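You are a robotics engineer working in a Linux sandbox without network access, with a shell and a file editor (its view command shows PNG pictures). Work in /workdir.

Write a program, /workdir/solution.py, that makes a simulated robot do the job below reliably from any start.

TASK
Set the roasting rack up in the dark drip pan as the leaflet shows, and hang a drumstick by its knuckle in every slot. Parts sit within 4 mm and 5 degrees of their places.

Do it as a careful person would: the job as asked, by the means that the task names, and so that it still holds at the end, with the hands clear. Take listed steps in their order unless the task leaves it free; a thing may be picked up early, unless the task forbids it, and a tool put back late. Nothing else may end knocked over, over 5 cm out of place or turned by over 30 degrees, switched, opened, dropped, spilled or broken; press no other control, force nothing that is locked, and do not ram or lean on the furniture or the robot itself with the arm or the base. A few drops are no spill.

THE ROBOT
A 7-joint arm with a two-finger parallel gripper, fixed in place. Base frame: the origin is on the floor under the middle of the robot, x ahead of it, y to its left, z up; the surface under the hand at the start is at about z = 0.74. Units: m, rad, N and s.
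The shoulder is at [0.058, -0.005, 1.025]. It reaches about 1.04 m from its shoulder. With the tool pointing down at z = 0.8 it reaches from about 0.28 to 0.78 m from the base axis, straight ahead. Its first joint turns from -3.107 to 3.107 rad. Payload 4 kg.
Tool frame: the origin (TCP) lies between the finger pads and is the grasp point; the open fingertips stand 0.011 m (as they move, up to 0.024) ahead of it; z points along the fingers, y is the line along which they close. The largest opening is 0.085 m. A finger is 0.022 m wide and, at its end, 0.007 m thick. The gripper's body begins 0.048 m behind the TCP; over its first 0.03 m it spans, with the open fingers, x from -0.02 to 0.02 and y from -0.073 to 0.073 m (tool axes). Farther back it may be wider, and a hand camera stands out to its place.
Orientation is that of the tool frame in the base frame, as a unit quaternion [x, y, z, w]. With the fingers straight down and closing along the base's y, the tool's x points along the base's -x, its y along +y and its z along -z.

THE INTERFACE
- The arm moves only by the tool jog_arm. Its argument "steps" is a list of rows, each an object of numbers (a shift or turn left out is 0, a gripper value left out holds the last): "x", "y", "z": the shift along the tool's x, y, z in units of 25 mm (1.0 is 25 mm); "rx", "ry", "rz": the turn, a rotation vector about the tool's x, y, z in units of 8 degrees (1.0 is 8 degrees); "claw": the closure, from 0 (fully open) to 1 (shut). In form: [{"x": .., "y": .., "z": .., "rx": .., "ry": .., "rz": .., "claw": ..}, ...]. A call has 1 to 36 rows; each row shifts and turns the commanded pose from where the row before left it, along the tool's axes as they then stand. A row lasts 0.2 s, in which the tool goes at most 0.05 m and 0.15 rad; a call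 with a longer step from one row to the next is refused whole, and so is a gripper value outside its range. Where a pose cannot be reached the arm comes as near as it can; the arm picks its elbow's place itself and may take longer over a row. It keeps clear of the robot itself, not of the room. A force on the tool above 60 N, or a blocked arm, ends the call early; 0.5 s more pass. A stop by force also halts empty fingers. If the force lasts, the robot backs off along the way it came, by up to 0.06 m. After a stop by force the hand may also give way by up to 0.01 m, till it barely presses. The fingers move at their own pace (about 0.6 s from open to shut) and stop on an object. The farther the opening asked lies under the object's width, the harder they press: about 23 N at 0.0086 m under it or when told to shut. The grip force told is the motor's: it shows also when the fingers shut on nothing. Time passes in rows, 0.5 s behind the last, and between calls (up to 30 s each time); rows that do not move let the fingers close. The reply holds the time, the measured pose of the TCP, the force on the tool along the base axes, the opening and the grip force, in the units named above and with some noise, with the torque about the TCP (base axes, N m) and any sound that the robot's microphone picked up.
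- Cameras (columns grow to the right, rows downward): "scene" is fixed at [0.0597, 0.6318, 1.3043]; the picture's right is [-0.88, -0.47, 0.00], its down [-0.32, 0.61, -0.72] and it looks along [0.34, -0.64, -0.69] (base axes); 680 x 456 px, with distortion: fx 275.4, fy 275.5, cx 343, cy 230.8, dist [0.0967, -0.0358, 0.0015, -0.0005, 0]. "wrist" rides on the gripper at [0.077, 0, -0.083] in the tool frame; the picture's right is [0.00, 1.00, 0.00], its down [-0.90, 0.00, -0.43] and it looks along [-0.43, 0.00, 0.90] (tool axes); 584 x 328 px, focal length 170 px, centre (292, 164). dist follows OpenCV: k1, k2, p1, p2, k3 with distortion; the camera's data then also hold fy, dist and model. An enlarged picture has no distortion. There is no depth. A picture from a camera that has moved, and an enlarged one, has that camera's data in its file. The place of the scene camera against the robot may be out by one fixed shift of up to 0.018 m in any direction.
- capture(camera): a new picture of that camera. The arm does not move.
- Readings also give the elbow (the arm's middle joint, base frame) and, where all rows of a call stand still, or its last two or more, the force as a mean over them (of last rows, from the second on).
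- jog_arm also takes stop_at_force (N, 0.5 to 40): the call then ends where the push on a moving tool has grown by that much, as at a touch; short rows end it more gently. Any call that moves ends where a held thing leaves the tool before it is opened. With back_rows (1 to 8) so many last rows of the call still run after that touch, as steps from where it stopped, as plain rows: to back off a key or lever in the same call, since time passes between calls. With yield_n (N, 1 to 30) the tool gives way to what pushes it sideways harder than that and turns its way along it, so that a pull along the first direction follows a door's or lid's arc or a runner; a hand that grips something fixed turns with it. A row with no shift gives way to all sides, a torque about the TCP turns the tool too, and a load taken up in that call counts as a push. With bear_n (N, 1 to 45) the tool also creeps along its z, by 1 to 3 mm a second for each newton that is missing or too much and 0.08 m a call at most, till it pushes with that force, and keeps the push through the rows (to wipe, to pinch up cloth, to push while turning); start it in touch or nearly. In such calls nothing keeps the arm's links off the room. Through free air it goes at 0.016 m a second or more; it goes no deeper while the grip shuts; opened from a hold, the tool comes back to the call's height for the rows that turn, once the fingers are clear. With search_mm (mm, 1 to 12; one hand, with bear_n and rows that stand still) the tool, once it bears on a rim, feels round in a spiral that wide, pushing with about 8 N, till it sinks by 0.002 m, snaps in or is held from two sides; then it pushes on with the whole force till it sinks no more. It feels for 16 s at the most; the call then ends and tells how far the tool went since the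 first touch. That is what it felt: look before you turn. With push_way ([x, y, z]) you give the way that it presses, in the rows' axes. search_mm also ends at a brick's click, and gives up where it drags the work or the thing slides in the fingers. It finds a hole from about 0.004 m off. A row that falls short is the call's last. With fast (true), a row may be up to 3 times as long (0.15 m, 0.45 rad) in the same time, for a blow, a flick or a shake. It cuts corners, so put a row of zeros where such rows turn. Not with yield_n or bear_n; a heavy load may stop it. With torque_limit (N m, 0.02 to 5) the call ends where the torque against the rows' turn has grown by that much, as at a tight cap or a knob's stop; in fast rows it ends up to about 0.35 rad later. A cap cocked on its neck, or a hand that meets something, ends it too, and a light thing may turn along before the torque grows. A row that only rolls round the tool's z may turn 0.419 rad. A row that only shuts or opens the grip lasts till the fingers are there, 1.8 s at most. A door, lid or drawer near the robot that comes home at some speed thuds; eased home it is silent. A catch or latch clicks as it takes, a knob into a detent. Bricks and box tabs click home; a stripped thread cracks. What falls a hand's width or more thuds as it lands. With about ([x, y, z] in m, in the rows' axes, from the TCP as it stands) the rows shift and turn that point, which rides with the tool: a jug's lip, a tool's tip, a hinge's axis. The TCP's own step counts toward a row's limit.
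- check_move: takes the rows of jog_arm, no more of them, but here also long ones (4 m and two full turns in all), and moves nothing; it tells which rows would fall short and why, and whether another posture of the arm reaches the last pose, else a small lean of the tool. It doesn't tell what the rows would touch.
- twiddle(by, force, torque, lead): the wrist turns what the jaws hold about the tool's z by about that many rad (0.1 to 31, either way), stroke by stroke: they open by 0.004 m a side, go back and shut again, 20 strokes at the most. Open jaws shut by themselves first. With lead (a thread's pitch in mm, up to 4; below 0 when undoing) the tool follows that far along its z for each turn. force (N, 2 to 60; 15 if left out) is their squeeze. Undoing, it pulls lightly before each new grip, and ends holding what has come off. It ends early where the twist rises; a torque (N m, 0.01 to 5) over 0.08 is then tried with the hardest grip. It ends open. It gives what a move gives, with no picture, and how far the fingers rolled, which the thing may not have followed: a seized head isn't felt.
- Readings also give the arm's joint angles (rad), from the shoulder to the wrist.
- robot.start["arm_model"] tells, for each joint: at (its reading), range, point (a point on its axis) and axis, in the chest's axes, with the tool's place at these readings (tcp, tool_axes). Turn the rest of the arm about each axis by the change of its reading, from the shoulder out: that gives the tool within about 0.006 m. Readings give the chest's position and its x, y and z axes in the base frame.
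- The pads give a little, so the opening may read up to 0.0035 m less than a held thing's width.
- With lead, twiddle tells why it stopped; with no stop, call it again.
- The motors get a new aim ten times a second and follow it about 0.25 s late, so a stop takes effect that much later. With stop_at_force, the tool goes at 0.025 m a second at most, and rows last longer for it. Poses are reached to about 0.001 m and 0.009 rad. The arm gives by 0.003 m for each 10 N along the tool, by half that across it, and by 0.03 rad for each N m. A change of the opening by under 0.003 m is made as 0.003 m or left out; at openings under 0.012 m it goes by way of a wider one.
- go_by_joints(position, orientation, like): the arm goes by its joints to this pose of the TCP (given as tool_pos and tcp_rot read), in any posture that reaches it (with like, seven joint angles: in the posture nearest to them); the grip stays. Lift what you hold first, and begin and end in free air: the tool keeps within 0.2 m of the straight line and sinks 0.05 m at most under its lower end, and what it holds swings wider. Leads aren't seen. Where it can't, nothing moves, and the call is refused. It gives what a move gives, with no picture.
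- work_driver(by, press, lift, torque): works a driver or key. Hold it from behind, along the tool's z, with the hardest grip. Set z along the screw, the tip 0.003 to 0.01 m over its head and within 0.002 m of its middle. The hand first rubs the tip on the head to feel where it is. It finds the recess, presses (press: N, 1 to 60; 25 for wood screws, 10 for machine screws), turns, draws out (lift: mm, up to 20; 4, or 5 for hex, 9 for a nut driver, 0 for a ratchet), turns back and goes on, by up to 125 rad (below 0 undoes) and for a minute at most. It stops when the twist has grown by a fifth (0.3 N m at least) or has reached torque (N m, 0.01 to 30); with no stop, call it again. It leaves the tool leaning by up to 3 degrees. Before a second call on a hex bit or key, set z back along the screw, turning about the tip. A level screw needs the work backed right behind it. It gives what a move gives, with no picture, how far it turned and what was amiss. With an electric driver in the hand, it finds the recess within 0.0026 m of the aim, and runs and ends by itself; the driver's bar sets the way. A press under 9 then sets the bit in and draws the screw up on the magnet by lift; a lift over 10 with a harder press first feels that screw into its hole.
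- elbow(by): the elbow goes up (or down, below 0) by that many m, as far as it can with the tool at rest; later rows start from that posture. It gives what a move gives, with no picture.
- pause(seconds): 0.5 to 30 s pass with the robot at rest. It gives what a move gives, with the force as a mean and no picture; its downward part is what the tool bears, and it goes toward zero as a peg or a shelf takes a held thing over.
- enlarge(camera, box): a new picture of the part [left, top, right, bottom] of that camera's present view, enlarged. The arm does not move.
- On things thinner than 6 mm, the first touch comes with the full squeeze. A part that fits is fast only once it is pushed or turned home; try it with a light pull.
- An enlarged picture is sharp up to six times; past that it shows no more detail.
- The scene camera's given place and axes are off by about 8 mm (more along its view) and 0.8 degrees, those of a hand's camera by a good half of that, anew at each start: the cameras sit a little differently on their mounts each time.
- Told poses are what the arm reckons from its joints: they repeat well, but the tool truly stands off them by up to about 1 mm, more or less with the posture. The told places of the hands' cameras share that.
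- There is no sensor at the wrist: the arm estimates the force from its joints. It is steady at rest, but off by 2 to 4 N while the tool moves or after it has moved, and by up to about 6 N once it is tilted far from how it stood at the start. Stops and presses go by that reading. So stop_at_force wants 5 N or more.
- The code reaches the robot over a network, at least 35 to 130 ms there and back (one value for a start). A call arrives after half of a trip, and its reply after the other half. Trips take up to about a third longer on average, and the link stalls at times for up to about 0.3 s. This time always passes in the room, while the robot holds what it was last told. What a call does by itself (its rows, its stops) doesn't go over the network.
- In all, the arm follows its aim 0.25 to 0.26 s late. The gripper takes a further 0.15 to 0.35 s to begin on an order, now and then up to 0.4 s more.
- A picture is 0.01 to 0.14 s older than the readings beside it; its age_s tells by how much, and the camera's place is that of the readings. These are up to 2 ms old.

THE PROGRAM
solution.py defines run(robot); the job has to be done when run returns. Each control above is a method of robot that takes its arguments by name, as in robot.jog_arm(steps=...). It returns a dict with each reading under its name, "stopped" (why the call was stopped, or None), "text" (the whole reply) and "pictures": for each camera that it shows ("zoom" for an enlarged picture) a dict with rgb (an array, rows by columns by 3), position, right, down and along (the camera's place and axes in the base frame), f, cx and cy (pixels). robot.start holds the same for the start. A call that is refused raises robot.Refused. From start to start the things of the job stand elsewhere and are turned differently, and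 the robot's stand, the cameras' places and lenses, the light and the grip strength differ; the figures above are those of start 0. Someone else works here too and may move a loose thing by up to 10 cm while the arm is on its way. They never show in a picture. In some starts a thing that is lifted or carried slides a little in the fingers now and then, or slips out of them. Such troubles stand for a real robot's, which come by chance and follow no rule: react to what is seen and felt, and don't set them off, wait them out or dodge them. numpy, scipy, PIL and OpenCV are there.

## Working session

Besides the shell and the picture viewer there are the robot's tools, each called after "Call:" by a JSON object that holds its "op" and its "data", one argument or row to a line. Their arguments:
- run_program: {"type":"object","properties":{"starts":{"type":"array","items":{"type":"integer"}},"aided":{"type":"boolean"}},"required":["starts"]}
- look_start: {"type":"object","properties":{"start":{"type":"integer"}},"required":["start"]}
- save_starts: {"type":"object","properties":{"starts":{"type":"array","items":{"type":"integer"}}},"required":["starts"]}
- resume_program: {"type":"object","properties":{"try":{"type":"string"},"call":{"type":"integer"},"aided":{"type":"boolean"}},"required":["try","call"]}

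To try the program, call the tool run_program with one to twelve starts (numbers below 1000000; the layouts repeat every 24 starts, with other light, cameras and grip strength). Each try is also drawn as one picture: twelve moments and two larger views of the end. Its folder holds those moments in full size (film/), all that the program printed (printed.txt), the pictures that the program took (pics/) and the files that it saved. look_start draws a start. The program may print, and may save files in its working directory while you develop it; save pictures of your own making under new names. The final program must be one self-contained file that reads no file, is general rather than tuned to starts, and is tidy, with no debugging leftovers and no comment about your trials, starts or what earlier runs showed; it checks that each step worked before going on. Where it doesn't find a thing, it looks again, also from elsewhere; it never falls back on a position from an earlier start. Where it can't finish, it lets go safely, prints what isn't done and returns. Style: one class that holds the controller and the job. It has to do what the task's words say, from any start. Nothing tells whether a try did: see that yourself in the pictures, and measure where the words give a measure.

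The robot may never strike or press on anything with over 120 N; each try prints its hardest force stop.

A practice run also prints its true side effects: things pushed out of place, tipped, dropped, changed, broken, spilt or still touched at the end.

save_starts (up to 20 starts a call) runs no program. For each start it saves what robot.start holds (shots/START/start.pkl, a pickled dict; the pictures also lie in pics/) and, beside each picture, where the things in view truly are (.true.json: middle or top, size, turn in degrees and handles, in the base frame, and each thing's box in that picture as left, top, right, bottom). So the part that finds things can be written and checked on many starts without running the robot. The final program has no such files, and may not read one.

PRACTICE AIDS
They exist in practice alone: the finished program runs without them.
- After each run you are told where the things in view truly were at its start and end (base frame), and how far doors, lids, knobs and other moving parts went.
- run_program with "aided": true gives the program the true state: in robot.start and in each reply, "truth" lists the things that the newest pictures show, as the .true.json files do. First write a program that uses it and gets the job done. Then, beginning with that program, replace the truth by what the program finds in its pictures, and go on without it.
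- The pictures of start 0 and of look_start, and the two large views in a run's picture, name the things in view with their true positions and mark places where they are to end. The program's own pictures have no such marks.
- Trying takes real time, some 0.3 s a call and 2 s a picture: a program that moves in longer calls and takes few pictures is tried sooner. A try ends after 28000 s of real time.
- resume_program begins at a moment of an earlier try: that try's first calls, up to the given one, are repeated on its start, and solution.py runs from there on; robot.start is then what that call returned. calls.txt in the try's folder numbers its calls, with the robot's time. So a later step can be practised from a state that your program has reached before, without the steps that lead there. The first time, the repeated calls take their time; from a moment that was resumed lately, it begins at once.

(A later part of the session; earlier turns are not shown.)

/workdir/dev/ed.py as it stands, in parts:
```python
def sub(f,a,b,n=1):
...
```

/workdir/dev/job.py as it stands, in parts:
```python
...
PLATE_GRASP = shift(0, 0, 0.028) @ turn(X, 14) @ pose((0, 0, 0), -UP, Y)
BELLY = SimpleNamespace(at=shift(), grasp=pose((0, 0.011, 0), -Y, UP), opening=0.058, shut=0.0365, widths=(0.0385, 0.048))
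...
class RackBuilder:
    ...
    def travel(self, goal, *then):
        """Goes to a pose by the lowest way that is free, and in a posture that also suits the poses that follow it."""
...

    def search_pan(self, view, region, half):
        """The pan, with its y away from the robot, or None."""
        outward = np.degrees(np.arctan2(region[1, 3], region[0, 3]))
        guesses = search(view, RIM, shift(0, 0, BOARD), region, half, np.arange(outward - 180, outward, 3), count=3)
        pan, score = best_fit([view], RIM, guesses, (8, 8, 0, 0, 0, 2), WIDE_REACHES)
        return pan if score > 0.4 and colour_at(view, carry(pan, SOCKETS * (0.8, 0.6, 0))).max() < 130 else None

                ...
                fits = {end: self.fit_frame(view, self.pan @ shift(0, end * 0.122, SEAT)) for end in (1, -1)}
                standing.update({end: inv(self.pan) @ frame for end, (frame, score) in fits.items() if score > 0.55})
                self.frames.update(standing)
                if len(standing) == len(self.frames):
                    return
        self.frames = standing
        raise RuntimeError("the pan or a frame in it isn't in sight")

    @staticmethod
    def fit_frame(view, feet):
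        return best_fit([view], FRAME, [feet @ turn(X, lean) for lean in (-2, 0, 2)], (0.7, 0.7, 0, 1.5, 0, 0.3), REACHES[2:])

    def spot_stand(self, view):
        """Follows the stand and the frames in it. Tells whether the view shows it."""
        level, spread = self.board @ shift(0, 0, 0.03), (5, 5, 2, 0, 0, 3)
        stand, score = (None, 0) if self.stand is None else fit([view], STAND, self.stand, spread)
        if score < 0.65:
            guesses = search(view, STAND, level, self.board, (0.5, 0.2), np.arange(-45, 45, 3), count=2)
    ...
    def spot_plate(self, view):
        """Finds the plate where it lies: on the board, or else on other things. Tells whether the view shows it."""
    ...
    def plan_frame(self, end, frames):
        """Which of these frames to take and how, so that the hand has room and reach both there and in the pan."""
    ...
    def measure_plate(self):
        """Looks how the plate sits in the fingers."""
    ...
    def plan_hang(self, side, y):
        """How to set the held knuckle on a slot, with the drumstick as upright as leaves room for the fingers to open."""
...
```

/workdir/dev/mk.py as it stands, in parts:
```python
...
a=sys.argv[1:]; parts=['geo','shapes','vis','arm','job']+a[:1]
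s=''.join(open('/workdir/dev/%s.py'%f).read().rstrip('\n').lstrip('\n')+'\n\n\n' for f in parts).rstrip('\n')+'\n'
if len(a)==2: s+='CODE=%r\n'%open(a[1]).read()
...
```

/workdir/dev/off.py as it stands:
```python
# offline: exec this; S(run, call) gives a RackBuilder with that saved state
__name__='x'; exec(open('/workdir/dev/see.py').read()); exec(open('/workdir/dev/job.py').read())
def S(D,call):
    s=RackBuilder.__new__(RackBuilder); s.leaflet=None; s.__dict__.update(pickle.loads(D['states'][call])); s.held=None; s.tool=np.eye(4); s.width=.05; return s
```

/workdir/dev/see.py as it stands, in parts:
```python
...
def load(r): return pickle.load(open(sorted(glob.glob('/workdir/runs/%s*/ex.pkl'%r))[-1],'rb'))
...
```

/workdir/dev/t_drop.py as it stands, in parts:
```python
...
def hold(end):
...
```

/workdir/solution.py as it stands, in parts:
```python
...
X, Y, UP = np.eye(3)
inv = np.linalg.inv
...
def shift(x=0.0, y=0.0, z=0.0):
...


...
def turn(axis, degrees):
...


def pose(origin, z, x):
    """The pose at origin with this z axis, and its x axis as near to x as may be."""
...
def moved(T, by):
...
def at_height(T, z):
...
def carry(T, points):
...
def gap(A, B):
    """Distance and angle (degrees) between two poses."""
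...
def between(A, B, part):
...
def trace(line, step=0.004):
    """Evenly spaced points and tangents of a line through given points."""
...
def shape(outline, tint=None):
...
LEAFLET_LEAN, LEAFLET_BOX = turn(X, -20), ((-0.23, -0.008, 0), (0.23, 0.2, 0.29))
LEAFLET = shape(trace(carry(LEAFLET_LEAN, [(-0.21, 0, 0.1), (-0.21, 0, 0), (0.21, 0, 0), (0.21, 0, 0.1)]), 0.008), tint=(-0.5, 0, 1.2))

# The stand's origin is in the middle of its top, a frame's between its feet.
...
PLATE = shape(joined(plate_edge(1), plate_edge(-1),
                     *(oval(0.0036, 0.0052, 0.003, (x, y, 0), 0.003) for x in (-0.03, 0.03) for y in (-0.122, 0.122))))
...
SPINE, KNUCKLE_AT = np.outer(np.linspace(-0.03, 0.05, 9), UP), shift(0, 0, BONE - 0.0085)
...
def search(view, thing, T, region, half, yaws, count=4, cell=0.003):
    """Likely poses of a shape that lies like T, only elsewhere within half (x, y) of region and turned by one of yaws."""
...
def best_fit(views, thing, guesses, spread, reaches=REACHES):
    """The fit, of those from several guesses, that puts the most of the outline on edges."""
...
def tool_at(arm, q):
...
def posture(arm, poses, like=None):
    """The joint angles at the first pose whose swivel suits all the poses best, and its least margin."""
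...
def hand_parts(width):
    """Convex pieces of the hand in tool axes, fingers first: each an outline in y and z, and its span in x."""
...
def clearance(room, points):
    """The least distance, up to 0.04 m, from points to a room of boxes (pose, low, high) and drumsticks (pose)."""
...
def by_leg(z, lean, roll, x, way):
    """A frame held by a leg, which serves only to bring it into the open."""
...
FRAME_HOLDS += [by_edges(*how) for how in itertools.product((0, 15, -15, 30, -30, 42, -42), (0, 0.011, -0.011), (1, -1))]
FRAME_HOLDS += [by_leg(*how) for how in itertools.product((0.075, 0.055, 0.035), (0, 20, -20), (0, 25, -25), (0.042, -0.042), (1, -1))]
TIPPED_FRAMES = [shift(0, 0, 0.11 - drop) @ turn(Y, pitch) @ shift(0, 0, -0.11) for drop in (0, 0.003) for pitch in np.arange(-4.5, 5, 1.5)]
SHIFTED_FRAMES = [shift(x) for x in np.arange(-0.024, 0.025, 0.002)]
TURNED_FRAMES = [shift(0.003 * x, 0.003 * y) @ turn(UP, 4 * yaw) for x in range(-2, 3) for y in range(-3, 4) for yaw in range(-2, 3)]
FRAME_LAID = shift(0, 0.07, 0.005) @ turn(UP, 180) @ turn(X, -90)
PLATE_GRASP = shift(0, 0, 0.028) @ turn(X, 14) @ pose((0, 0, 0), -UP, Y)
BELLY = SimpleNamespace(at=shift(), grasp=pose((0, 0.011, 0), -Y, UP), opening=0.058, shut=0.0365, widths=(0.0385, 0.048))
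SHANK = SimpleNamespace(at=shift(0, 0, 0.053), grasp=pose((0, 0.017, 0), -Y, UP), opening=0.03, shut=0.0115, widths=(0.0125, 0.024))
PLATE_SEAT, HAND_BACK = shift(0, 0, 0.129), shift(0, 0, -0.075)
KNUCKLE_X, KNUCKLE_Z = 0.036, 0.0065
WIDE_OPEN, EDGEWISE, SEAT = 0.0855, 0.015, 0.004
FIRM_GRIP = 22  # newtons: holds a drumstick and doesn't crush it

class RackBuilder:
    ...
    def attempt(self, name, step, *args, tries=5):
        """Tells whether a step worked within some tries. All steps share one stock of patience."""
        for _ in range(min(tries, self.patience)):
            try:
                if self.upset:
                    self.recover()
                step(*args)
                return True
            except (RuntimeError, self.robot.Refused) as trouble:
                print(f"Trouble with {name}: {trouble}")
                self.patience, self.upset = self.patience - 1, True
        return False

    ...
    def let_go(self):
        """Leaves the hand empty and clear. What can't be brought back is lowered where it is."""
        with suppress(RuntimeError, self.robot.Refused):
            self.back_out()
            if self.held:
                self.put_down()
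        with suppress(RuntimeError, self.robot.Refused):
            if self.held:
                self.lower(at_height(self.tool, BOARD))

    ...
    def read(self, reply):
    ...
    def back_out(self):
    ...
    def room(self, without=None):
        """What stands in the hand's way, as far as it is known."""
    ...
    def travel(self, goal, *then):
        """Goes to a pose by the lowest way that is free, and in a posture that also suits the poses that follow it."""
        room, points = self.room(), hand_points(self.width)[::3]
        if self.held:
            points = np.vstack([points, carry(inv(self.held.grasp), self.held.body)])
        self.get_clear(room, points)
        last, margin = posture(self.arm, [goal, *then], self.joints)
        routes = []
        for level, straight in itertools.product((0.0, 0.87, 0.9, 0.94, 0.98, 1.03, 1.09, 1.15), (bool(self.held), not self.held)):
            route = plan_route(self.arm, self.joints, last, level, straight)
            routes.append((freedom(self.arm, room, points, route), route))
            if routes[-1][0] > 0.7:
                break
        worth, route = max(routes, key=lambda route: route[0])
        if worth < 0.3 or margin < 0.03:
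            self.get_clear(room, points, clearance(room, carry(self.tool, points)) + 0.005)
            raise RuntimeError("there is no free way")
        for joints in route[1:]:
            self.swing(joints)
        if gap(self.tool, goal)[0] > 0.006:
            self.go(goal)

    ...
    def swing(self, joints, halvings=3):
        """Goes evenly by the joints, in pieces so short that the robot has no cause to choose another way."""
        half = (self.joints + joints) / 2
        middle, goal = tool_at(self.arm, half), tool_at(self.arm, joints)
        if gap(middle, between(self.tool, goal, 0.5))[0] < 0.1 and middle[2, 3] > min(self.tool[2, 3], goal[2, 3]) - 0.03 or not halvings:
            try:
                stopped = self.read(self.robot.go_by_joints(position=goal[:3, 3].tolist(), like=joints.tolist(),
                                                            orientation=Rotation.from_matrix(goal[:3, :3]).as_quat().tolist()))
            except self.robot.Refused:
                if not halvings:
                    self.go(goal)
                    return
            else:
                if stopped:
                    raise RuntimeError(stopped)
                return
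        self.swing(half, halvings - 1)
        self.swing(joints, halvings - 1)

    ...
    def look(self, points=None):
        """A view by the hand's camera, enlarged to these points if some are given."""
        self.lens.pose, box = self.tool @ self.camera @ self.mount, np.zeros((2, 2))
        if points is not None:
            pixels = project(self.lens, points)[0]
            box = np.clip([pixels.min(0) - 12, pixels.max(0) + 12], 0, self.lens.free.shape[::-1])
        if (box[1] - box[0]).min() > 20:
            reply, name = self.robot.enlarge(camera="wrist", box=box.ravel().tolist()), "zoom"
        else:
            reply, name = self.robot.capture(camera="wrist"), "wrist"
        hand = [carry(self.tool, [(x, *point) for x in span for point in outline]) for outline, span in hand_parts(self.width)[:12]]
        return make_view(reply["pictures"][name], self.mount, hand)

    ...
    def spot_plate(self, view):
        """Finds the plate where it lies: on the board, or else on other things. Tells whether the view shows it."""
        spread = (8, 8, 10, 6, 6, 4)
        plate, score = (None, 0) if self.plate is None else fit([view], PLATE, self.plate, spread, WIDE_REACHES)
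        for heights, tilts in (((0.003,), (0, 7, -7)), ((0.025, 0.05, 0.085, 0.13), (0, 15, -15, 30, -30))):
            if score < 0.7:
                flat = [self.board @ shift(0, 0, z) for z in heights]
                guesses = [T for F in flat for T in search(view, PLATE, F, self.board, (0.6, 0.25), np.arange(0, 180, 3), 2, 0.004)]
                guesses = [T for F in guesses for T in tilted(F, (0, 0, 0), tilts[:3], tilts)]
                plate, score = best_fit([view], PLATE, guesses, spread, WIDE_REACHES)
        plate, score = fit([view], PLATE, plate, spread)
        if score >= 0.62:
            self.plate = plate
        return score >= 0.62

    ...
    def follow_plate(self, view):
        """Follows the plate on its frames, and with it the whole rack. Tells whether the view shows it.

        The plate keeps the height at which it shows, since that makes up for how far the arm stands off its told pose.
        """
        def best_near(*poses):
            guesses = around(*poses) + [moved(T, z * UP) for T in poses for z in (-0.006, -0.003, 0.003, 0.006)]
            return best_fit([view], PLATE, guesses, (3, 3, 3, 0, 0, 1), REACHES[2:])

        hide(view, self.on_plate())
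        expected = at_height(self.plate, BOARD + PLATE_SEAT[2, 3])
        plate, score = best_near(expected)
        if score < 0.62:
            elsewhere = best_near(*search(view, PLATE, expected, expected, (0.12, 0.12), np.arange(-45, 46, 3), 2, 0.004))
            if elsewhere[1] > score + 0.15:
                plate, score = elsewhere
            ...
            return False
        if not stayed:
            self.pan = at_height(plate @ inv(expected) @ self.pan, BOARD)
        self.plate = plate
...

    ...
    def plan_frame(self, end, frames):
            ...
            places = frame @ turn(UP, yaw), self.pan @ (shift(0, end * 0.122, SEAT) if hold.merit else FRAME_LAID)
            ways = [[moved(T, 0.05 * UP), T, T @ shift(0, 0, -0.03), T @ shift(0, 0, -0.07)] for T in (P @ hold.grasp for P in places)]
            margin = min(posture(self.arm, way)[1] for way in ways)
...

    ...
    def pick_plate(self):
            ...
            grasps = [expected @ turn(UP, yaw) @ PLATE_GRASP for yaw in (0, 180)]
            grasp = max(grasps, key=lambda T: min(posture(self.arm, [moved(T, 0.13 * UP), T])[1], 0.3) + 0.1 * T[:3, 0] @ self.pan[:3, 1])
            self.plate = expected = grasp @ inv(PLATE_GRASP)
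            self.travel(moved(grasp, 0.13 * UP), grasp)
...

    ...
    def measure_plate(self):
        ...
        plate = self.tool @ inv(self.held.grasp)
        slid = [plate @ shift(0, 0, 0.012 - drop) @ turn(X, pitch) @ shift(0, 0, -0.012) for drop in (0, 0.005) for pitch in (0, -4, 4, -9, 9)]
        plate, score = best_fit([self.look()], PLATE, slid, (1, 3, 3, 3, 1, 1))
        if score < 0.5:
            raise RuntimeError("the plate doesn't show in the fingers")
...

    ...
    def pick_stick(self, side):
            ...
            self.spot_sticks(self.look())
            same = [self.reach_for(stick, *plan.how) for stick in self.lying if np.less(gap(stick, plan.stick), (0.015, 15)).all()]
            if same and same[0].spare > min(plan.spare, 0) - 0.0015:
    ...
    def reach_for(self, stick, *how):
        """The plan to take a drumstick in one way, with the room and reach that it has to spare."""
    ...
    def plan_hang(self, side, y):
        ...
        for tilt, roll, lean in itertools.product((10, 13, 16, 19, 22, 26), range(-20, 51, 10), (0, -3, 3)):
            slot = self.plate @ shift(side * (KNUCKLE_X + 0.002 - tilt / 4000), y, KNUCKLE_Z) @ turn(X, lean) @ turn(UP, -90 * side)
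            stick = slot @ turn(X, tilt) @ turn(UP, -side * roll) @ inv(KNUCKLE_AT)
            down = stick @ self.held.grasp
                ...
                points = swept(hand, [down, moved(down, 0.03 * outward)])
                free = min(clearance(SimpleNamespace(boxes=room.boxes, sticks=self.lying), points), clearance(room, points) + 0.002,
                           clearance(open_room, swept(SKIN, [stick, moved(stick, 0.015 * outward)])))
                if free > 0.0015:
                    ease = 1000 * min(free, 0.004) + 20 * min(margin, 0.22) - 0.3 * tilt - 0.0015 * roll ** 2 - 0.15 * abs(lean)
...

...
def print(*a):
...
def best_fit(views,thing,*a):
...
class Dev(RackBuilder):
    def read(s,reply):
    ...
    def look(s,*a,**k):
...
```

Call:
{"op": "resume_program", "data": {
  "try": "049_start149",
  "call": 223,
  "aided": true
}}

```text
start 149: the program ran to its end; ended at 433 s after 17 calls; force stops 0; side effects: none; picture: runs/050_start149/film.png
truly, at the start (base frame, m): dark drip pan middle [0.523, 0.24, 0.767], turned -46.0 degrees; steel leg frame middle [0.759, -0.019, 0.824], turned -46.0 degrees; steel leg frame middle [0.816, 0.036, 0.824], turned -46.0 degrees; slotted steel plate middle [0.245, 0.497, 0.764], turned -28.0 degrees; chicken drumstick middle [0.309, 0.302, 0.77], turned 47.0 degrees; chicken drumstick middle [0.364, 0.349, 0.77], turned 44.0 degrees; chicken drumstick middle [0.415, 0.399, 0.77], turned 40.0 degrees; chicken drumstick middle [0.474, 0.452, 0.77], turned 43.0 degrees; chicken drumstick middle [0.582, 0.023, 0.77], turned -140.0 degrees; chicken drumstick middle [0.626, 0.077, 0.77], turned -134.0 degrees; chicken drumstick middle [0.687, 0.127, 0.77], turned -136.0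 degrees; chicken drumstick middle [0.737, 0.177, 0.77], turned -132.0 degrees; green cutting board middle [0.523, 0.24, 0.746], turned -46.0 degrees
truly, at the end (base frame, m): dark drip pan middle [0.524, 0.24, 0.767], turned -46.0 degrees; steel leg frame middle [0.436, 0.155, 0.822], turned -46.0 degrees; steel leg frame middle [0.611, 0.325, 0.822], turned -46.0 degrees; slotted steel plate middle [0.525, 0.24, 0.89], turned -46.0 degrees; chicken drumstick middle [0.309, 0.302, 0.77], turned 47.0 degrees; chicken drumstick middle [0.365, 0.349, 0.77], turned 44.0 degrees; chicken drumstick middle [0.415, 0.399, 0.77], turned 40.0 degrees; chicken drumstick middle [0.559, 0.326, 0.834], turned 135.0 degrees; chicken drumstick middle [0.582, 0.023, 0.77], turned -140.0 degrees; chicken drumstick middle [0.626, 0.077, 0.77], turned -134.0 degrees; chicken drumstick middle [0.687, 0.127, 0.77], turned -136.0 degrees; chicken drumstick middle [0.737, 0.177, 0.77], turned -132.0 degrees; green cutting board middle [0.523, 0.24, 0.746], turned -46.0 degrees; drumstick rack leaflet middle [0.808, 0.433, 0.873], turned -40.0 degrees; frame stand middle [0.789, 0.01, 0.767], turned -45.0 degrees
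True | {(-1, 0.084): array([[-1. ,  0. ,  0. , -0. ],
       [-0. , -1. ,  0. ,  0.1],
       [ 0. ,  0. ,  1. ,  0. ],
       [ 0. ,  0. ,  0. ,  1. ]])} [[ 0.7  0.7  0.   0.5]
 [-0.7  0.7  0.   0.2]
 [ 0.   0.   1.   0.8]
 [ 0.   0.   0.   1. ]]
```

```bash
cd /workdir; cat runs/050_start149/log.txt | cut -c1-150; awk 'length>130{print FILENAME": "FNR": "length}' dev/geo.py dev/shapes.py dev/vis.py dev/arm.py dev/job.py; cat dev/geo.py; sed -n 1,60p dev/shapes.py
```

```text
set_knuckle [-1.0, 0.084] t=401 call=223
    fit 0 PLATE best_near 0.96 [-1.1  0.7  1.9  0.   0.   0.3] 
    fit 1 KNUCKLE see_knuckle 0.87 [ 1.6 -0.3  2.5 -8.  -0.  -0.7] 
nudge [0.028, 0.017] t=411 call=229
    pinch w 21.9 F 26.0
    fit 2 PLATE best_near 0.94 [-1.   1.   1.6  0.   0.   0.3] 
    fit 3 KNUCKLE see_knuckle 1.00 [ 0.4 -0.8  1.6  0.   0.  -0.8] 
PRINT True
PRINT {(-1, 0.084): array([[-1. ,  0. ,  0. , -0. ],
       [-0. , -1. ,  0. ,  0.1],
       [ 0. ,  0. ,  1. ,  0. ],
       [ 0. ,  0. ,  0. ,  1. ]])} [[ 0.7  0.7  0.   0.5]
 [-0.7  0.7  0.   0.2]
 [ 0.   0.   1.   0.8]
 [ 0.   0.   0.   1. ]]
END t=433 calls=240 pics=4 real=54 cpu=2
dev/shapes.py: 65: 135
dev/job.py: 25: 135
dev/job.py: 26: 140
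dev/job.py: 28: 133
dev/job.py: 32: 132
dev/job.py: 219: 131
dev/job.py: 253: 138
dev/job.py: 280: 132
dev/job.py: 416: 132
dev/job.py: 547: 135
dev/job.py: 642: 138
dev/job.py: 685: 143
dev/job.py: 792: 131
dev/job.py: 861: 132
dev/job.py: 868: 132
"""Builds the roasting rack in its drip pan and hangs the eight drumsticks in it.

Rack axes: x across the pan (the slots run along it), y along the pan and away from the robot, z up from the board.
"""
import itertools
from contextlib import suppress
from types import SimpleNamespace

import cv2
import numpy as np
from scipy.optimize import least_squares
from scipy.spatial.transform import Rotation

X, Y, UP = np.eye(3)
inv = np.linalg.inv


# ---------------------------------------------------------------- poses

def unit(v):
    v = np.asarray(v, float)
    return v / np.maximum(np.linalg.norm(v, axis=-1, keepdims=True), 1e-12)


def shift(x=0.0, y=0.0, z=0.0):
    T = np.eye(4)
    T[:3, 3] = x, y, z
    return T


def twist(by):
    """The pose given by three shifts and a rotation vector."""
    T = shift(*by[:3])
    T[:3, :3] = Rotation.from_rotvec(by[3:]).as_matrix()
    return T


def untwist(T):
    return np.r_[T[:3, 3], Rotation.from_matrix(T[:3, :3]).as_rotvec()]


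def turn(axis, degrees):
    return twist(np.r_[0, 0, 0, axis * np.radians(degrees)])


def pose(origin, z, x):
    """The pose at origin with this z axis, and its x axis as near to x as may be."""
    z = unit(z)
    x = unit(x - z * (x @ z))
    T = shift(*origin)
    T[:3, :3] = np.column_stack([x, np.cross(z, x), z])
    return T


def moved(T, by):
    return shift(*by) @ T


def at_height(T, z):
    return moved(T, (z - T[2, 3]) * UP)


def carry(T, points):
    return np.asarray(points, float) @ T[:3, :3].T + T[:3, 3]


def gap(A, B):
    """Distance and angle (degrees) between two poses."""
    by = untwist(inv(A) @ B)
    return np.linalg.norm(by[:3]), np.degrees(np.linalg.norm(by[3:]))


def between(A, B, part):
    return A @ twist(part * untwist(inv(A) @ B))


def corners(low, high):
    return np.array(list(itertools.product(*zip(low, high))), float)


# ---------------------------------------------------------------- the things
# A shape gives its outline, as points and tangents, for an eye's place in its own axes. Its tint, if it has one, is the
# colour by which it stands out from what lies round it.

def trace(line, step=0.004):
    """Evenly spaced points and tangents of a line through given points."""
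    line = np.array(line, float)
    line = np.c_[line, np.zeros((len(line), 3 - line.shape[1]))]
    run = np.r_[0, np.cumsum(np.linalg.norm(np.diff(line, axis=0), axis=1))]
    marks = np.linspace(0, run[-1], 2 * max(int(run[-1] / step), 1) + 1)[1::2]
    behind, points, ahead = (np.column_stack([np.interp(marks + d, run, c) for c in line.T]) for d in (-3e-4, 0, 3e-4))
    return points, unit(ahead - behind)


def arc(x, y, start, end, count=9):
    angles = np.radians(np.linspace(start, end, count))
    return np.c_[x * np.cos(angles), y * np.sin(angles)]


def oval(x, y, radius, centre, step):
    """A level rectangle with these half sizes and round corners, anticlockwise."""
    ring = np.vstack([arc(radius, radius, 90 * k, 90 * k + 90) + (a * (x - radius), b * (y - radius))
                      for k, (a, b) in enumerate(((1, 1), (-1, 1), (-1, -1), (1, -1)))])
    points, along = trace([*ring, ring[0]], step)
    return points + centre, along


def joined(*lines):
    return tuple(np.vstack(part) for part in zip(*lines))


def box_edges(low, high, eye, step):
    """The edges of a box that the eye sees."""
    ends, lines = np.array([low, high]), []
    facing = np.array([eye < ends[0], eye > ends[1]])
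    for k, m, n in itertools.product(range(3), (0, 1), (0, 1)):
        i, j = (k + 1) % 3, (k + 2) % 3
        if facing[m, i] or facing[n, j]:
            line = ends.copy()
            line[:, i], line[:, j] = ends[m, i], ends[n, j]
            lines.append(trace(line, step))
    return lines


def shape(outline, tint=None):
    return SimpleNamespace(outline=outline if callable(outline) else lambda eye: outline, tint=tint)


# The pan's origin is under its middle, on the board.
BOARD = 0.752
SOCKETS = np.array([(x, y, 0.0295) for x in (-0.042, 0.042) for y in (-0.122, 0.122)])
PAN_BOX = ((-0.085, -0.1425, 0), (0.085, 0.1425, 0.02))
PAN_BOXES = [((-0.085, -0.1425, 0), (0.085, 0.1425, 0.002)),
             *(((x, -0.1425, 0), (x + 0.01, 0.1425, 0.02)) for x in (-0.085, 0.075)),
             *(((-0.085, y, 0), (0.085, y + 0.01, 0.02)) for y in (-0.1425, 0.1325))]
RIM = shape(oval(0.0827, 0.1394, 0.0174, (0, 0, 0.0186), 0.006), tint=(-0.58, -0.58, -0.58))

# The pan starts in the middle of the board, which gives the axes for these.
TOP_BOXES = [((-0.44, -0.16, -0.1), (0.44, 0.16, 0)), ((-1, -0.3, -0.1), (1, 1, -0.012))]
```

```bash
cd /workdir; cat dev/arm.py; sed -n 1,94p dev/log.py | cut -c1-260
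```

```text
# ---------------------------------------------------------------- the arm and the room it has
SWIVELS, BENDS = np.array(list(itertools.product(np.radians(np.arange(-90, 91, 7.5)), (1, -1)))).T
MAST = np.array([-0.06, 0.18])


def make_arm(start):
    model = start["arm_model"]
    points = np.array(model["point"]) + start["chest position"]
    lengths = np.linalg.norm([points[3] - points[1], points[5] - points[3], np.subtract(model["tcp"], model["point"][5])], axis=1)
    return SimpleNamespace(shoulder=np.r_[points[0, :2], points[1, 2]], lengths=lengths, limits=np.array(model["range"]))


def tool_at(arm, q):
    T = shift(*arm.shoulder)
    for spin, bend, length in zip(np.degrees([q[0], -q[2], -q[4]]), np.degrees(q[1::2]), arm.lengths):
        T = T @ turn(UP, spin) @ turn(Y, bend) @ shift(0, 0, length)
    return T @ turn(UP, 180 - np.degrees(q[6]))


def postures(arm, T):
    """Joint angles that reach T, for each swivel of the elbow and bend of the wrist, and their margins (rad) to the limits."""
    upper, fore, hand = arm.lengths
    wrist = T[:3, 3] - hand * T[:3, 2] - arm.shoulder
    spare = upper + fore - np.linalg.norm(wrist)
    n, d = unit(wrist), upper + fore - max(spare, 1e-4)
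    a = (upper ** 2 - fore ** 2 + d * d) / (2 * d)
    top = unit(UP - n * n[2])
    aside = np.outer(np.cos(SWIVELS), top) + np.outer(np.sin(SWIVELS), np.cross(n, top))
    elbow = a * n + np.sqrt(max(upper ** 2 - a * a, 0)) * aside
    first = unit(elbow)
    ahead = np.sign(first[:, :2] @ n[:2] + 1e-9)
    q1, q2 = np.arctan2(ahead * first[:, 1], ahead * first[:, 0]), ahead * np.arccos(first[:, 2])
    R = Rotation.from_euler("ZY", np.c_[q1, q2])
    second = R.inv().apply(unit(n * d - elbow))
    q3, q4 = -np.arctan2(second[:, 1], second[:, 0]), np.arccos(np.clip(second[:, 2], -1, 1))
    M = (R * Rotation.from_euler("ZY", np.c_[-q3, q4])).inv().as_matrix() @ T[:3, :3] * (-1, -1, 1)
    q5, q7 = -np.arctan2(BENDS * M[:, 1, 2], BENDS * M[:, 0, 2]), -np.arctan2(BENDS * M[:, 2, 1], -BENDS * M[:, 2, 0])
    q6 = BENDS * np.arccos(np.clip(M[:, 2, 2], -1, 1))
    q = np.c_[q1, q2, q3, q4, q5, q6, q7]
    margin = np.minimum(q - arm.limits[:, 0], arm.limits[:, 1] - q).min(1)
    mast = np.linalg.norm(arm.shoulder[:2] + np.linspace(0, elbow[:, :2], 12) - MAST, axis=2).min(0)
    margin = np.min([margin, np.abs(q6), 2.7 + 0.6 * BENDS - np.abs(q5), 4 * (mast - 0.085)], axis=0)
    return q, np.minimum(margin, 12 * (spare - 0.004))


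def posture(arm, poses, like=None):
    """The joint angles at the first pose whose swivel suits all the poses best, and its least margin."""
    sets, margins = zip(*(postures(arm, T) for T in poses))
    margin = np.min(margins, 0)
    for a, b in zip(sets, sets[1:]):
        margin = np.where(np.abs(a - b).max(1) > np.pi, -1, margin)
    far = 0 if like is None else ((sets[0] - like) ** 2).sum(1)
    best = np.argmax(np.minimum(margin, 0.35) + 5 * np.minimum(margin, 0.1) - 0.12 * SWIVELS ** 2 - 0.008 * far)
    return sets[0][best], margin[best]


def nearest_posture(arm, T, like):
    """The joint angles at T that are most like some others, or None."""
    options, margins = postures(arm, T)
    best = np.argmin(((options - like) ** 2).sum(1) - 10 * np.minimum(margins, 0.15))
    return options[best] if margins[best] > 0.06 and np.abs(options[best] - like).max() < 1.2 else None


def raised(arm, joints, level):
    """The posture that lifts the tool toward a level, and draws it in as far as the arm needs to reach it there."""
    T = tool_at(arm, joints)
    inward = unit((arm.shoulder - T[:3, 3]) * (1, 1, 0))
    for rise, draw in itertools.product(np.arange(level - T[2, 3], 0.005, -0.03), np.arange(0, 0.15, 0.03)):
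        found = nearest_posture(arm, moved(T, rise * UP + draw * inward), joints)
        if found is not None:
            return found
    return joints


def plan_route(arm, first, last, level, straight):
    """Postures from first to last that cross over above a level: evenly by the joints, or with the tool near a straight line."""
    start, end = raised(arm, first, level), raised(arm, last, level)
    legs = int(np.abs(end - start).max() / 0.8) + 1 if straight else 1
    line = np.linspace(tool_at(arm, start)[:3, 3], tool_at(arm, end)[:3, 3], legs + 1)
    route = [first] + [start] * (start is not first)
    for joints, (x, y, z) in zip(np.linspace(start, end, legs + 1)[1:-1], line[1:-1]):
        T = tool_at(arm, joints)
        places = np.linspace((x, y, max(z, level)), np.maximum(T[:3, 3], (-1, -1, level)), 5)
        options = (nearest_posture(arm, moved(T, place - T[:3, 3]), joints) for place in places)
        route.append(next((q for q in options if q is not None), joints))
    return route + [end] * (end is not last) + [last]


def hand_parts(width):
    """Convex pieces of the hand in tool axes, fingers first: each an outline in y and z, and its span in x."""
    h, tip = width / 2, finger_tip(width)
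    knee = (0.067 + 0.16 * h, -0.078 - 0.55 * max(h - 0.017, 0))
    finger = [([(h, tip), (h + 0.007, tip), (h + 0.007, tip - 0.04), (h, tip - 0.04)], 0.011),
              ([(h, tip - 0.006), (h + 0.0135, tip - 0.006), (h + 0.0135, tip - 0.04), (h, tip - 0.04)], 0.009),
              ([(h, tip - 0.04), (h + 0.0135, tip - 0.04), (h + 0.031, tip - 0.048), (h + 0.002, tip - 0.052)], 0.015),
              ([(h + 0.02, tip - 0.048), (h + 0.031, tip - 0.048), knee, (0.04, -0.09)], 0.015),
              ([(h + 0.002, tip - 0.044), (h + 0.014, tip - 0.044), (0.019, -0.085), (0.007, -0.085)], 0.0195)]
    body = [(-20, 20, 43, -100, -70), (-20, 20, 20, -70, -50), (-39, 39, 18, -250, -100), (-18, 18, 39, -250, -100),
            (-30, 30, 30, -250, -100), (-47, 47, 47, -360, -250), (-57, -30, 15, -125, -87), (65, 102, 15, -121, -87),
            (39, 85, 47, -178, -140)]
    return ([(np.array(outline) * (side, 1), (-x, x)) for outline, x in finger for side in (1, -1)]
            + [(np.array([(y, z1), (-y, z1), (-y, z0), (y, z0)]), (x0, x1)) for x0, x1, y, z0, z1 in np.array(body) / 1000])


def finger_tip(width):
    """How far the fingertips stand ahead of the TCP at an opening."""
    return np.sqrt(0.05715 ** 2 - (width / 2 - 0.0049) ** 2) - 0.033


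def hand_points(width):
    points = []
    for outline, (x0, x1) in hand_parts(width):
        step = 0.005 if outline[:, 1].max() > -0.06 else 0.014
        ring = np.vstack([np.linspace(a, b, int(np.linalg.norm(b - a) / step) + 2)[:-1]
                          for a, b in zip(outline, np.roll(outline, -1, 0))])
        points += [np.c_[np.full(len(ring), x), ring] for x in np.linspace(x0, x1, int((x1 - x0) / step) + 2)]
    return np.vstack(points)


def clearance(room, points):
    """The least distance, up to 0.04 m, from points to a room of boxes (pose, low, high) and drumsticks (pose)."""
    least = 0.04
    for T, low, high in room.boxes:
        q = np.abs(carry(inv(T), points) - np.add(low, high) / 2) - np.subtract(high, low) / 2
        q = q[(q[:, 0] < least) & (q[:, 1] < least) & (q[:, 2] < least)]
        least = (np.linalg.norm(np.maximum(q, 0), axis=1) + np.minimum(q.max(1), 0)).min(initial=least)
    for T in room.sticks:
        x, y, z = carry(inv(T), points).T
        out = np.hypot(x, y) - np.interp(BONE - z, DRUM[:, 0], DRUM[:, 1])
        end = np.maximum(z - BONE, BONE - z - DRUM[-1, 0])
        least = np.where(end > 0, np.hypot(np.maximum(out, 0), end), out).min(initial=least)
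    return least


def freedom(arm, room, points, route):
    """The least share of a good clearance that the tool's points keep along a route of postures. Near its ends less will do."""
    way = [tool_at(arm, q) for a, b in zip(route, route[1:]) for q in np.linspace(a, b, int(np.abs(b - a).max() / 0.07) + 3)]
    free = np.array([clearance(room, carry(T, points)) for T in way])
    free += np.clip(0.004 - free[-1], 0, 0.003)
    run = np.r_[0, np.cumsum([gap(A, B)[0] for A, B in zip(way, way[1:])])]
    return (free / np.clip(np.minimum(free[0] + 0.1 * run, free[-1] + 0.1 * (run[-1] - run)), 0.001, 0.025)).min()


def swept(points, poses):
    return np.vstack([carry(T, points) for T in poses])



# ======================= DEV ONLY
import pickle,sys,time,traceback,builtins
LOG=open('log.txt','w'); np.set_printoptions(precision=1,suppress=True,linewidth=200)
def log(*a): builtins.print(*a,file=LOG,flush=True)
PRINTS=[]
def print(*a):
    PRINTS.append(' '.join(map(str,a))); log('PRINT',*a)
    if len(PRINTS)>globals().get("MAXP",14): raise KeyboardInterrupt
def truepose(t):
    c=np.array(t['centre'],float); T=shift(*c)@turn(UP,t['yaw']); n=t['name']
    if 'drumstick' in n and 'leaf' not in n: return T@turn(X,t['tilt'])@shift(0,0,0.0615-BONE)
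    return T@shift(0,0,-.015 if 'pan' in n else -.0665 if 'leg' in n else -.0095 if 'plate' in n else .015 if 'stand' in n else 0)
def er(A,B):
    return min((untwist(inv(A)@B@turn(UP,a))/MM_DEGREES for a in(0,180)),key=lambda e:np.abs(e[3:]).sum())
_fit,_best,_fitpan=fit,best_fit,fit_pan; DEPTH=[0]; J=[None]
NAMES={id(v):k for k,v in list(globals().items()) if isinstance(v,SimpleNamespace)}; NAMES.update({id(v):'STICK' for v in STICKS+[BRIGHT_STICK]}); NAMES.update({id(v):'KNUCKLE' for v in KNUCKLES})
TRUE={'LEAFLET':'none','RIM':'dark drip pan','STAND':'frame stand','FRAME':'steel leg frame','FRAME_END':'steel leg frame','BARE_FRAME':'steel leg frame','FRAME_FEET':'steel leg frame','PLATE':'slotted steel plate','STICK':'chicken drumstick','KNUCKLE':'chicke
def report(views,thing,T,s,extra='',a=()):
    n=NAMES[id(thing)]; v=views[-1]; ts=[truepose(t)@(KNUCKLE_AT if n=='KNUCKLE' else np.eye(4)) for t in getattr(v,'truth',None) or [] if t['name']==TRUE[n]]
    if hasattr(v,'k'): J[0].fits.append((v.k,n,T,s))
    who=sys._getframe(2).f_code.co_name
    if who in('spot_sticks','fit_lying_sticks','fit_upright_sticks','fit_pan','fit_stick','<genexpr>') and n in('STICK','RIM') or (who=='see_knuckle' and (s<.35 or len(a)>1 and a[-1][0]<.002)): return
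    log('    fit',getattr(v,'k','-'),n,who,'%.2f'%s,er(min(ts,key=lambda A:gap(A,T)[0]),T) if ts else T[:3,3]*1000,extra)
def fit(views,thing,T,*a):
    r=_fit(views,thing,T,*a)
    if not DEPTH[0]: report(views,thing,*r)
    return r
def best_fit(views,thing,*a):
    DEPTH[0]+=1; r=_best(views,thing,*a); DEPTH[0]-=1; report(views,thing,*r,a=a); return r
_fs=fit_stick
def fit_stick(view,*a):
    DEPTH[0]+=1; r=_fs(view,*a); DEPTH[0]-=1; report([view],STICKS[0],*r); return r
def fit_pan(views,guess,loose=0.):
    r=_fitpan(views,guess,loose); report(views,RIM,r[0],r[2],untwist(r[1])/MM_DEGREES if loose else ''); return r
class Dev(RackBuilder):
    def read(s,reply):
        s.truth=reply.get('truth') or getattr(s,'truth',None); s.clock=reply['clock']; s.force=reply.get('gripper_force')
        s.calls=getattr(s,'calls',0)+1
        if reply.get('stopped') or reply.get('sound'): log('    STOP',s.clock,reply.get('stopped'),reply.get('sound',''))
        return super().read(reply)
    def look(s,*a,**k):
        v=super().look(*a,**k); v.truth=s.robot.last.get('truth'); v.k=len(s.pics); p=dict(s.robot.last['pictures'].get('zoom') or s.robot.last['pictures']['wrist'])
        p['jpg']=cv2.imencode('.png',p.pop('rgb'))[1]; p.update(T=s.tool,w=s.width,truth=v.truth,mount=s.mount,who=sys._getframe(1).f_code.co_name,call=s.robot.n); s.pics.append(p)
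        if v.truth:
            for t in v.truth:
                same=[o for o in s.seen if o['name']==t['name']]
                if same and t['centre'][2]<.8 and not s.held and min(np.linalg.norm(np.subtract(o['centre'],t['centre'])) for o in same)>.012 and ('drumstick' not in t['name'] or len(same)>=8): log('    MOVED',t['name'],t['centre'],t['yaw'],t['tilt'])
            s.seen+=[t for t in v.truth if t not in s.seen]
        return v
    def spot_sticks(s,v):
        super().spot_sticks(v); ts=[truepose(t) for t in v.truth or [] if t['name']=='chicken drumstick' and t['centre'][2]<.82]
        log('    sticks',v.k,len(s.lying),'true',len(ts),[int(1000*min(gap(T,A)[0] for A in s.lying)) for T in ts] if s.lying else '')
    def inspect(s):
        super().inspect(); log('    knuckles',*['%d,%d:'%(a,b*1000)+'%.1f/%.0f'%(1000*abs(K[0,3]),(np.degrees(np.arctan2(K[1,0],K[0,0]))+45)%180-45) for (a,b),K in s.hung.items()])
    def take(s,*a):
        super().take(*a); log('    took w %.1f F %s'%(s.width*1000,s.force))
    def measure_stick(s,v):
        super().measure_stick(v); log('    inhand',untwist(BELLY.grasp@inv(s.held.grasp))/MM_DEGREES)
    def plan_hang(s,side,y):
        p=super().plan_hang(side,y); d=p.down; S=inv(s.plate)@d@inv(s.held.grasp); log('    plan tilt %.0f roll %.0f m %.2f'%(np.degrees(np.arccos(S[2,2])),np.degrees(np.arcsin(S[1,1])),posture(s.arm,p.way)[1])); return p
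    def grip(s,w):
        super().grip(w)
        if sys._getframe(1).f_code.co_name=='nudge' and s.force>3: log('    pinch w %.1f F %s'%(s.width*1000,s.force))
    def plan_pick(s,*a):
        p=super().plan_pick(*a); log('    pick',np.rint(1000*carry(inv(s.pan),p.stick[:3,3])),'handy' if p.handy else 'belly' if p.hold is BELLY else 'shank','lean %.0f spare %.1f'%(np.degrees(np.arccos(-p.down[2,2])),p.spare*1000)); return p
    def plan_frame(s,*a):
        f,h=super().plan_frame(*a); log('    hold',[x is h for x in FRAME_HOLDS].index(True),np.rint(1000*carry(inv(s.pan),f[:3,3]))); return f,h
    def get_clear(s,room,points,*a):
        c=clearance(room,carry(s.tool,points))
        if c<.005 or a: log('    CLEAR %.1f'%(c*1000),a)
        super().get_clear(room,points,*a)
    def check_plate(s):
        o=super().check_plate(); log('    plate off',o/MM_DEGREES); return o
def wrap(n):
    f=getattr(Dev,n)
    def g(s,*a,**k):
        log(n,[round(float(x),3) for x in a if isinstance(x,(int,float))],'t=%.0f call=%d'%(s.clock,s.robot.n)); 
        if n in('set_frame','set_plate','hang','set_knuckle','centre_plate'): s.states[s.robot.n]=pickle.dumps({k:getattr(s,k) for k in STATE})
        return f(s,*a,**k)
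    setattr(Dev,n,g)
STATE='leaflet arm lens camera mount board pan stand plate spare_frames frames lying hung built'.split()
for n in 'survey set_frame pick_frame seat_frame set_plate pick_plate seat_plate hang set_knuckle nudge centre_plate put_down recover'.split(): wrap(n)
class Proxy:
    def __init__(s,r): s.r=r; s.n=0; s.start=r.start; s.Refused=r.Refused
    def __getattr__(s,n):
        def f(**k):
            s.n+=1
            try: s.last=getattr(s.r,n)(**k)
            except s.Refused as e: log('    REFUSED',n,str(e)[:40],np.round(J[0].joints,2).tolist(),np.round(k.get('like',0),2).tolist(),bool(J[0].held)); raise
            return s.last
        return f
def run(robot):
```

```bash
cd /workdir; cp -r dev dev_bak_ctx12; python - <<'E'
import sys; sys.path.insert(0,'/workdir/dev')
from ed import *
sub('shapes','''LEAFLET = shape(trace(carry(LEAFLET_LEAN, [(-0.21, 0, 0.1), (-0.21, 0, 0), (0.21, 0, 0), (0.21, 0, 0.1)]), 0.008), tint=(-0.5, 0, 1.2))''',
'''LEAFLET = shape(trace(carry(LEAFLET_LEAN, [(-0.21, 0, 0.1), (-0.21, 0, 0), (0.21, 0, 0), (0.21, 0, 0.1)]), 0.008),
                tint=(-0.5, 0, 1.2))''')
sub('job','''FRAME_HOLDS += [by_leg(*how) for how in itertools.product((0.075, 0.055, 0.035), (0, 20, -20), (0, 25, -25), (0.042, -0.042), (1, -1))]
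TIPPED_FRAMES = [shift(0, 0, 0.11 - drop) @ turn(Y, pitch) @ shift(0, 0, -0.11) for drop in (0, 0.003) for pitch in np.arange(-4.5, 5, 1.5)]
''','''FRAME_HOLDS += [by_leg(*how) for how in
                itertools.product((0.075, 0.055, 0.035), (0, 20, -20), (0, 25, -25), (0.042, -0.042), (1, -1))]

# The ways in which a part may have slid in the fingers.
TIPPED_FRAMES = [shift(0, 0, 0.11 - drop) @ turn(Y, pitch) @ shift(0, 0, -0.11)
                 for drop in (0, 0.003) for pitch in np.arange(-4.5, 5, 1.5)]
''')
sub('job','''TURNED_FRAMES = [shift(0.003 * x, 0.003 * y) @ turn(UP, 4 * yaw) for x in range(-2, 3) for y in range(-3, 4) for yaw in range(-2, 3)]
''','''TURNED_FRAMES = [shift(0.003 * x, 0.003 * y) @ turn(UP, 4 * yaw)
                 for x in range(-2, 3) for y in range(-3, 4) for yaw in range(-2, 3)]
TIPPED_PLATES = [shift(0, 0, 0.012 - drop) @ turn(X, pitch) @ shift(0, 0, -0.012)
                 for drop in (0, 0.005) for pitch in (0, -4, 4, -9, 9)]

''')
sub('job','''        slid = [plate @ shift(0, 0, 0.012 - drop) @ turn(X, pitch) @ shift(0, 0, -0.012) for drop in (0, 0.005) for pitch in (0, -4, 4, -9, 9)]
        plate, score = best_fit([self.look()], PLATE, slid, (1, 3, 3, 3, 1, 1))
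''','''        plate, score = best_fit([self.look()], PLATE, [plate @ slide for slide in TIPPED_PLATES], (1, 3, 3, 3, 1, 1))
''')
sub('job','''SHANK = SimpleNamespace(at=shift(0, 0, 0.053), grasp=pose((0, 0.017, 0), -Y, UP), opening=0.03, shut=0.0115, widths=(0.0125, 0.024))''',
'''SHANK = SimpleNamespace(at=shift(0, 0, 0.053), grasp=pose((0, 0.017, 0), -Y, UP), opening=0.03, shut=0.0115,
                        widths=(0.0125, 0.024))''')
sub('job','''        for level, straight in itertools.product((0.0, 0.87, 0.9, 0.94, 0.98, 1.03, 1.09, 1.15), (bool(self.held), not self.held)):''',
'''        for level, straight in itertools.product(LEVELS, (bool(self.held), not self.held)):''')
sub('job','''FIRM_GRIP = 22''','''LEVELS = (0.0, 0.87, 0.9, 0.94, 0.98, 1.03, 1.09, 1.15)  # the heights at which the tool may cross over
FIRM_GRIP = 22''')
sub('job','''        if gap(middle, between(self.tool, goal, 0.5))[0] < 0.1 and middle[2, 3] > min(self.tool[2, 3], goal[2, 3]) - 0.03 or not halvings:''',
'''        bulge, sag = gap(middle, between(self.tool, goal, 0.5))[0], min(self.tool[2, 3], goal[2, 3]) - middle[2, 3]
        if bulge < 0.1 and sag < 0.03 or not halvings:''')
sub('job','''        hand = [carry(self.tool, [(x, *point) for x in span for point in outline]) for outline, span in hand_parts(self.width)[:12]]''',
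'''        hand = [carry(self.tool, [(x, *point) for x in span for point in outline])
                for outline, span in hand_parts(self.width)[:12]]''')
sub('job','''                guesses = [T for F in flat for T in search(view, PLATE, F, self.board, (0.6, 0.25), np.arange(0, 180, 3), 2, 0.004)]''',
'''                guesses = [T for F in flat
                           for T in search(view, PLATE, F, self.board, (0.6, 0.25), np.arange(0, 180, 3), 2, 0.004)]''')
sub('job','''            ways = [[moved(T, 0.05 * UP), T, T @ shift(0, 0, -0.03), T @ shift(0, 0, -0.07)] for T in (P @ hold.grasp for P in places)]''',
'''            grasps = [place @ hold.grasp for place in places]
            ways = [[moved(T, 0.05 * UP), T, T @ shift(0, 0, -0.03), T @ shift(0, 0, -0.07)] for T in grasps]''')
sub('job','''            grasp = max(grasps, key=lambda T: min(posture(self.arm, [moved(T, 0.13 * UP), T])[1], 0.3) + 0.1 * T[:3, 0] @ self.pan[:3, 1])''',
'''            grasp = max(grasps, key=lambda T: min(posture(self.arm, [moved(T, 0.13 * UP), T])[1], 0.3)
                        + 0.1 * T[:3, 0] @ self.pan[:3, 1])''')
sub('job','''            same = [self.reach_for(stick, *plan.how) for stick in self.lying if np.less(gap(stick, plan.stick), (0.015, 15)).all()]''',
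'''            same = [self.reach_for(T, *plan.how) for T in self.lying if np.less(gap(T, plan.stick), (0.015, 15)).all()]''')
sub('job','''            slot = self.plate @ shift(side * (KNUCKLE_X + 0.002 - tilt / 4000), y, KNUCKLE_Z) @ turn(X, lean) @ turn(UP, -90 * side)
            stick = slot @ turn(X, tilt) @ turn(UP, -side * roll) @ inv(KNUCKLE_AT)''',
'''            slot = self.plate @ shift(side * (KNUCKLE_X + 0.002 - tilt / 4000), y, KNUCKLE_Z) @ turn(X, lean)
            stick = slot @ turn(UP, -90 * side) @ turn(X, tilt) @ turn(UP, -side * roll) @ inv(KNUCKLE_AT)''')
sub('job','''                free = min(clearance(SimpleNamespace(boxes=room.boxes, sticks=self.lying), points), clearance(room, points) + 0.002,
                           clearance(open_room,''','''                free = min(clearance(SimpleNamespace(boxes=room.boxes, sticks=self.lying), points),
                           clearance(room, points) + 0.002,
                           clearance(open_room,''')
sub('job','''            except (RuntimeError, self.robot.Refused) as trouble:''','''            except (RuntimeError, ValueError, self.robot.Refused) as trouble:''')
sub('job','''        with suppress(RuntimeError, self.robot.Refused):
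            self.back_out()''','''        with suppress(RuntimeError, ValueError, self.robot.Refused):
            self.back_out()''')
sub('job','''        if not stayed:
            self.pan = at_height(plate''','''        if not stayed:
            self.pan = at_height(plate''')
E
python dev/mk.py; awk 'length>130{print FNR": "length}' solution.py; python - <<'E'
import ast,re,collections
src=open('/workdir/solution.py').read(); t=ast.parse(src)
names=collections.Counter(re.findall(r'[A-Za-z_]\w*',src))
for n in ast.walk(t):
    if isinstance(n,(ast.FunctionDef,ast.ClassDef)) and names[n.name]<2: print('unused def',n.name)
    if isinstance(n,ast.Name) and isinstance(n.ctx,ast.Store) and names[n.id]<2: print('unused',n.id,n.lineno)
for f in ast.walk(t):
    if isinstance(f,ast.FunctionDef):
        st={n.id for n in ast.walk(f) if isinstance(n,ast.Name) and isinstance(n.ctx,ast.Store)}|{a.arg for a in f.args.args}
        ld={n.id for n in ast.walk(f) if isinstance(n,ast.Name) and isinstance(n.ctx,ast.Load)}
        if st-ld-{'_'}: print(f.name,st-ld)
print(sum(isinstance(n,ast.ClassDef) for n in ast.walk(t)),'class')
g={}; exec(src,g)
import builtins
for n in ast.walk(t):
    if isinstance(n,ast.Name) and n.id.isupper() and len(n.id)>2 and n.id not in g: print('undefined',n.id)
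E
grep -n "#" solution.py | grep -v -- "-----" | cut -c1-150; cat dev/end.py
```

```text
1583 lines
unused def __init__
search_pan {'self'}
1 class
82:# A shape gives its outline, as points and tangents, for an eye's place in its own axes. Its tint, if it has one, is the
83:# colour by which it stands out from what lies round it.
129:# The pan's origin is under its middle, on the board.
138:# The pan starts in the middle of the board, which gives the axes for these.
142:# The leaflet's origin is in the middle of its lower edge, from which its face leans back.
147:# The stand's origin is in the middle of its top, a frame's between its feet.
181:# The plate's origin is in the middle of its upper face.
197:# A drumstick's origin is in its belly, with z toward the knuckle, whose top lies BONE away.
198:# Its profile: distance from that top, half width (x), half thickness (y), bend of the middle line (x).
642:# The ways in which a part may have slid in the fingers.
659:LEVELS = (0.0, 0.87, 0.9, 0.94, 0.98, 1.03, 1.09, 1.15)  # the heights at which the tool may cross over
660:FIRM_GRIP = 22  # newtons: holds a drumstick and doesn't crush it
1528:        # Knuckles differ in size. The fit takes that up as height, which is then undone along the line of sight.
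1572:                # It sinks into the slot's wide mouth, and would drag the rack along if it weren't lifted.
# end.py RUN... : final state in pan axes from the last pictures' truth
import sys; runs=sys.argv[1:]; __name__='x'; exec(open('/workdir/dev/see.py').read())
for r in runs:
  for d in sorted(glob.glob('/workdir/runs/%s*/'%r)):
    D=pickle.load(open(d+'ex.pkl','rb')); last={}
    if not D['pics'][-1]['truth']: continue
    for p in D['pics']:
        for n in {t['name'] for t in p['truth']}: last[n]=[t for t in p['truth'] if t['name']==n]
    P=truepose(last['dark drip pan'][0]); c=lambda t:np.rint(1000*carry(inv(P),t['centre'])).astype(int)
    print(d.split('/')[-2],'plate',c(last['slotted steel plate'][0]),'frames',*[c(t) for t in last['steel leg frame']],'sticks',' '.join('%d/%d'%tuple(c(t)[:2])+('' if abs(c(t)[2]-82)<3 and t['tilt']<4 else '!z%d t%d'%(c(t)[2],t['tilt'])) for t in sorted(last['chicken drumstick'],key=lambda t:(c(t)[0]>0,-c(t)[1]))))
```

```bash
cd /workdir; python - <<'E'
import sys; sys.path.insert(0,'/workdir/dev')
from ed import *
sub('job','''    def search_pan(self, view, region, half):''','''    @staticmethod
    def search_pan(view, region, half):''')
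E
python dev/mk.py; cat > /tmp/u.py <<'E'
exec(open('/workdir/dev/off.py').read())
D=load('048_start145'); calls=sorted(D['states']); print(calls[:8])
class R:
    class Refused(Exception): pass
    def go_by_joints(s,position,like,orientation): return {'tool_pos':position,'tcp_rot':orientation,'joint angles':like,'gripper_width':.04,'gripper_force':0}
    def capture(s,camera):
        p=D['pics'][21]; return {'pictures':{'wrist':dict(p,rgb=cv2.imdecode(p['jpg'],1))}}
s=S(D,calls[2]); s.robot=R(); s.joints=np.array([-0.421, 0.607, -0.939, 1.365, 0.487, 1.407, 2.634]); s.tool=tool_at(s.arm,s.joints)
s0=S(D,calls[1]); print(s0.plan_frame(-1,s0.spare_frames)[1].merit)
s.travel(s.pan@shift(-.2,0,.2)@turn(X,180)); print(s.tool[:3,3]); s.look()
s.held=SimpleNamespace(grasp=PLATE_GRASP,least_width=0)
try: s.measure_plate()
except RuntimeError as e: print(e)
print(s.spot_plate(s.look()))
s=S(D,calls[4]); s.held=SimpleNamespace(grasp=BELLY.grasp); print(s.plan_hang(-1,.084).down)
exec(open('/workdir/dev_bak_ctx12/job.py').read()); s=S(D,calls[4]); s.held=SimpleNamespace(grasp=BELLY.grasp); print(s.plan_hang(-1,.084).down)
E
python /tmp/u.py; cat > dev/fin.py <<'E'
# fin.py < text of run_program : judge the reported end truth
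import sys,re,numpy as np
for blk in re.split(r'(?m)^start ',sys.stdin.read())[1:]:
    n=blk.split(':')[0]; end=re.search(r'truly, at the end.*',blk).group(0)
    it=[(a.strip(),np.array(eval(b)),float(c)) for a,b,c in re.findall(r'([a-z ]+) middle (\[.*?\]), turned (\S+)',end)]
    P=[i for i in it if 'pan' in i[0]][0]; a=np.radians(P[2]); R=np.array([[np.cos(a),np.sin(a),0],[-np.sin(a),np.cos(a),0],[0,0,1]])
    print(n,' '.join('%s%s/%d'%(nm.split()[-1][0],np.rint(1000*R@(c-P[1])).astype(int).tolist(),(y-P[2]+90)%180-90) for nm,c,y in it if nm.split()[-1] in('frame','plate','drumstick')))
E
cp solution.py final_v1.py
```

```text
1584 lines
[16, 38, 59, 79, 105, 129, 157, 176]
9
[0.35 0.41 0.95]
the plate doesn't show in the fingers
False
[[ 0.2  -0.55  0.81  0.5 ]
 [-0.19 -0.83 -0.52  0.38]
 [ 0.96 -0.05 -0.27  0.82]
 [ 0.    0.    0.    1.  ]]
[[ 0.2  -0.55  0.81  0.5 ]
 [-0.19 -0.83 -0.52  0.38]
 [ 0.96 -0.05 -0.27  0.82]
 [ 0.    0.    0.    1.  ]]
```

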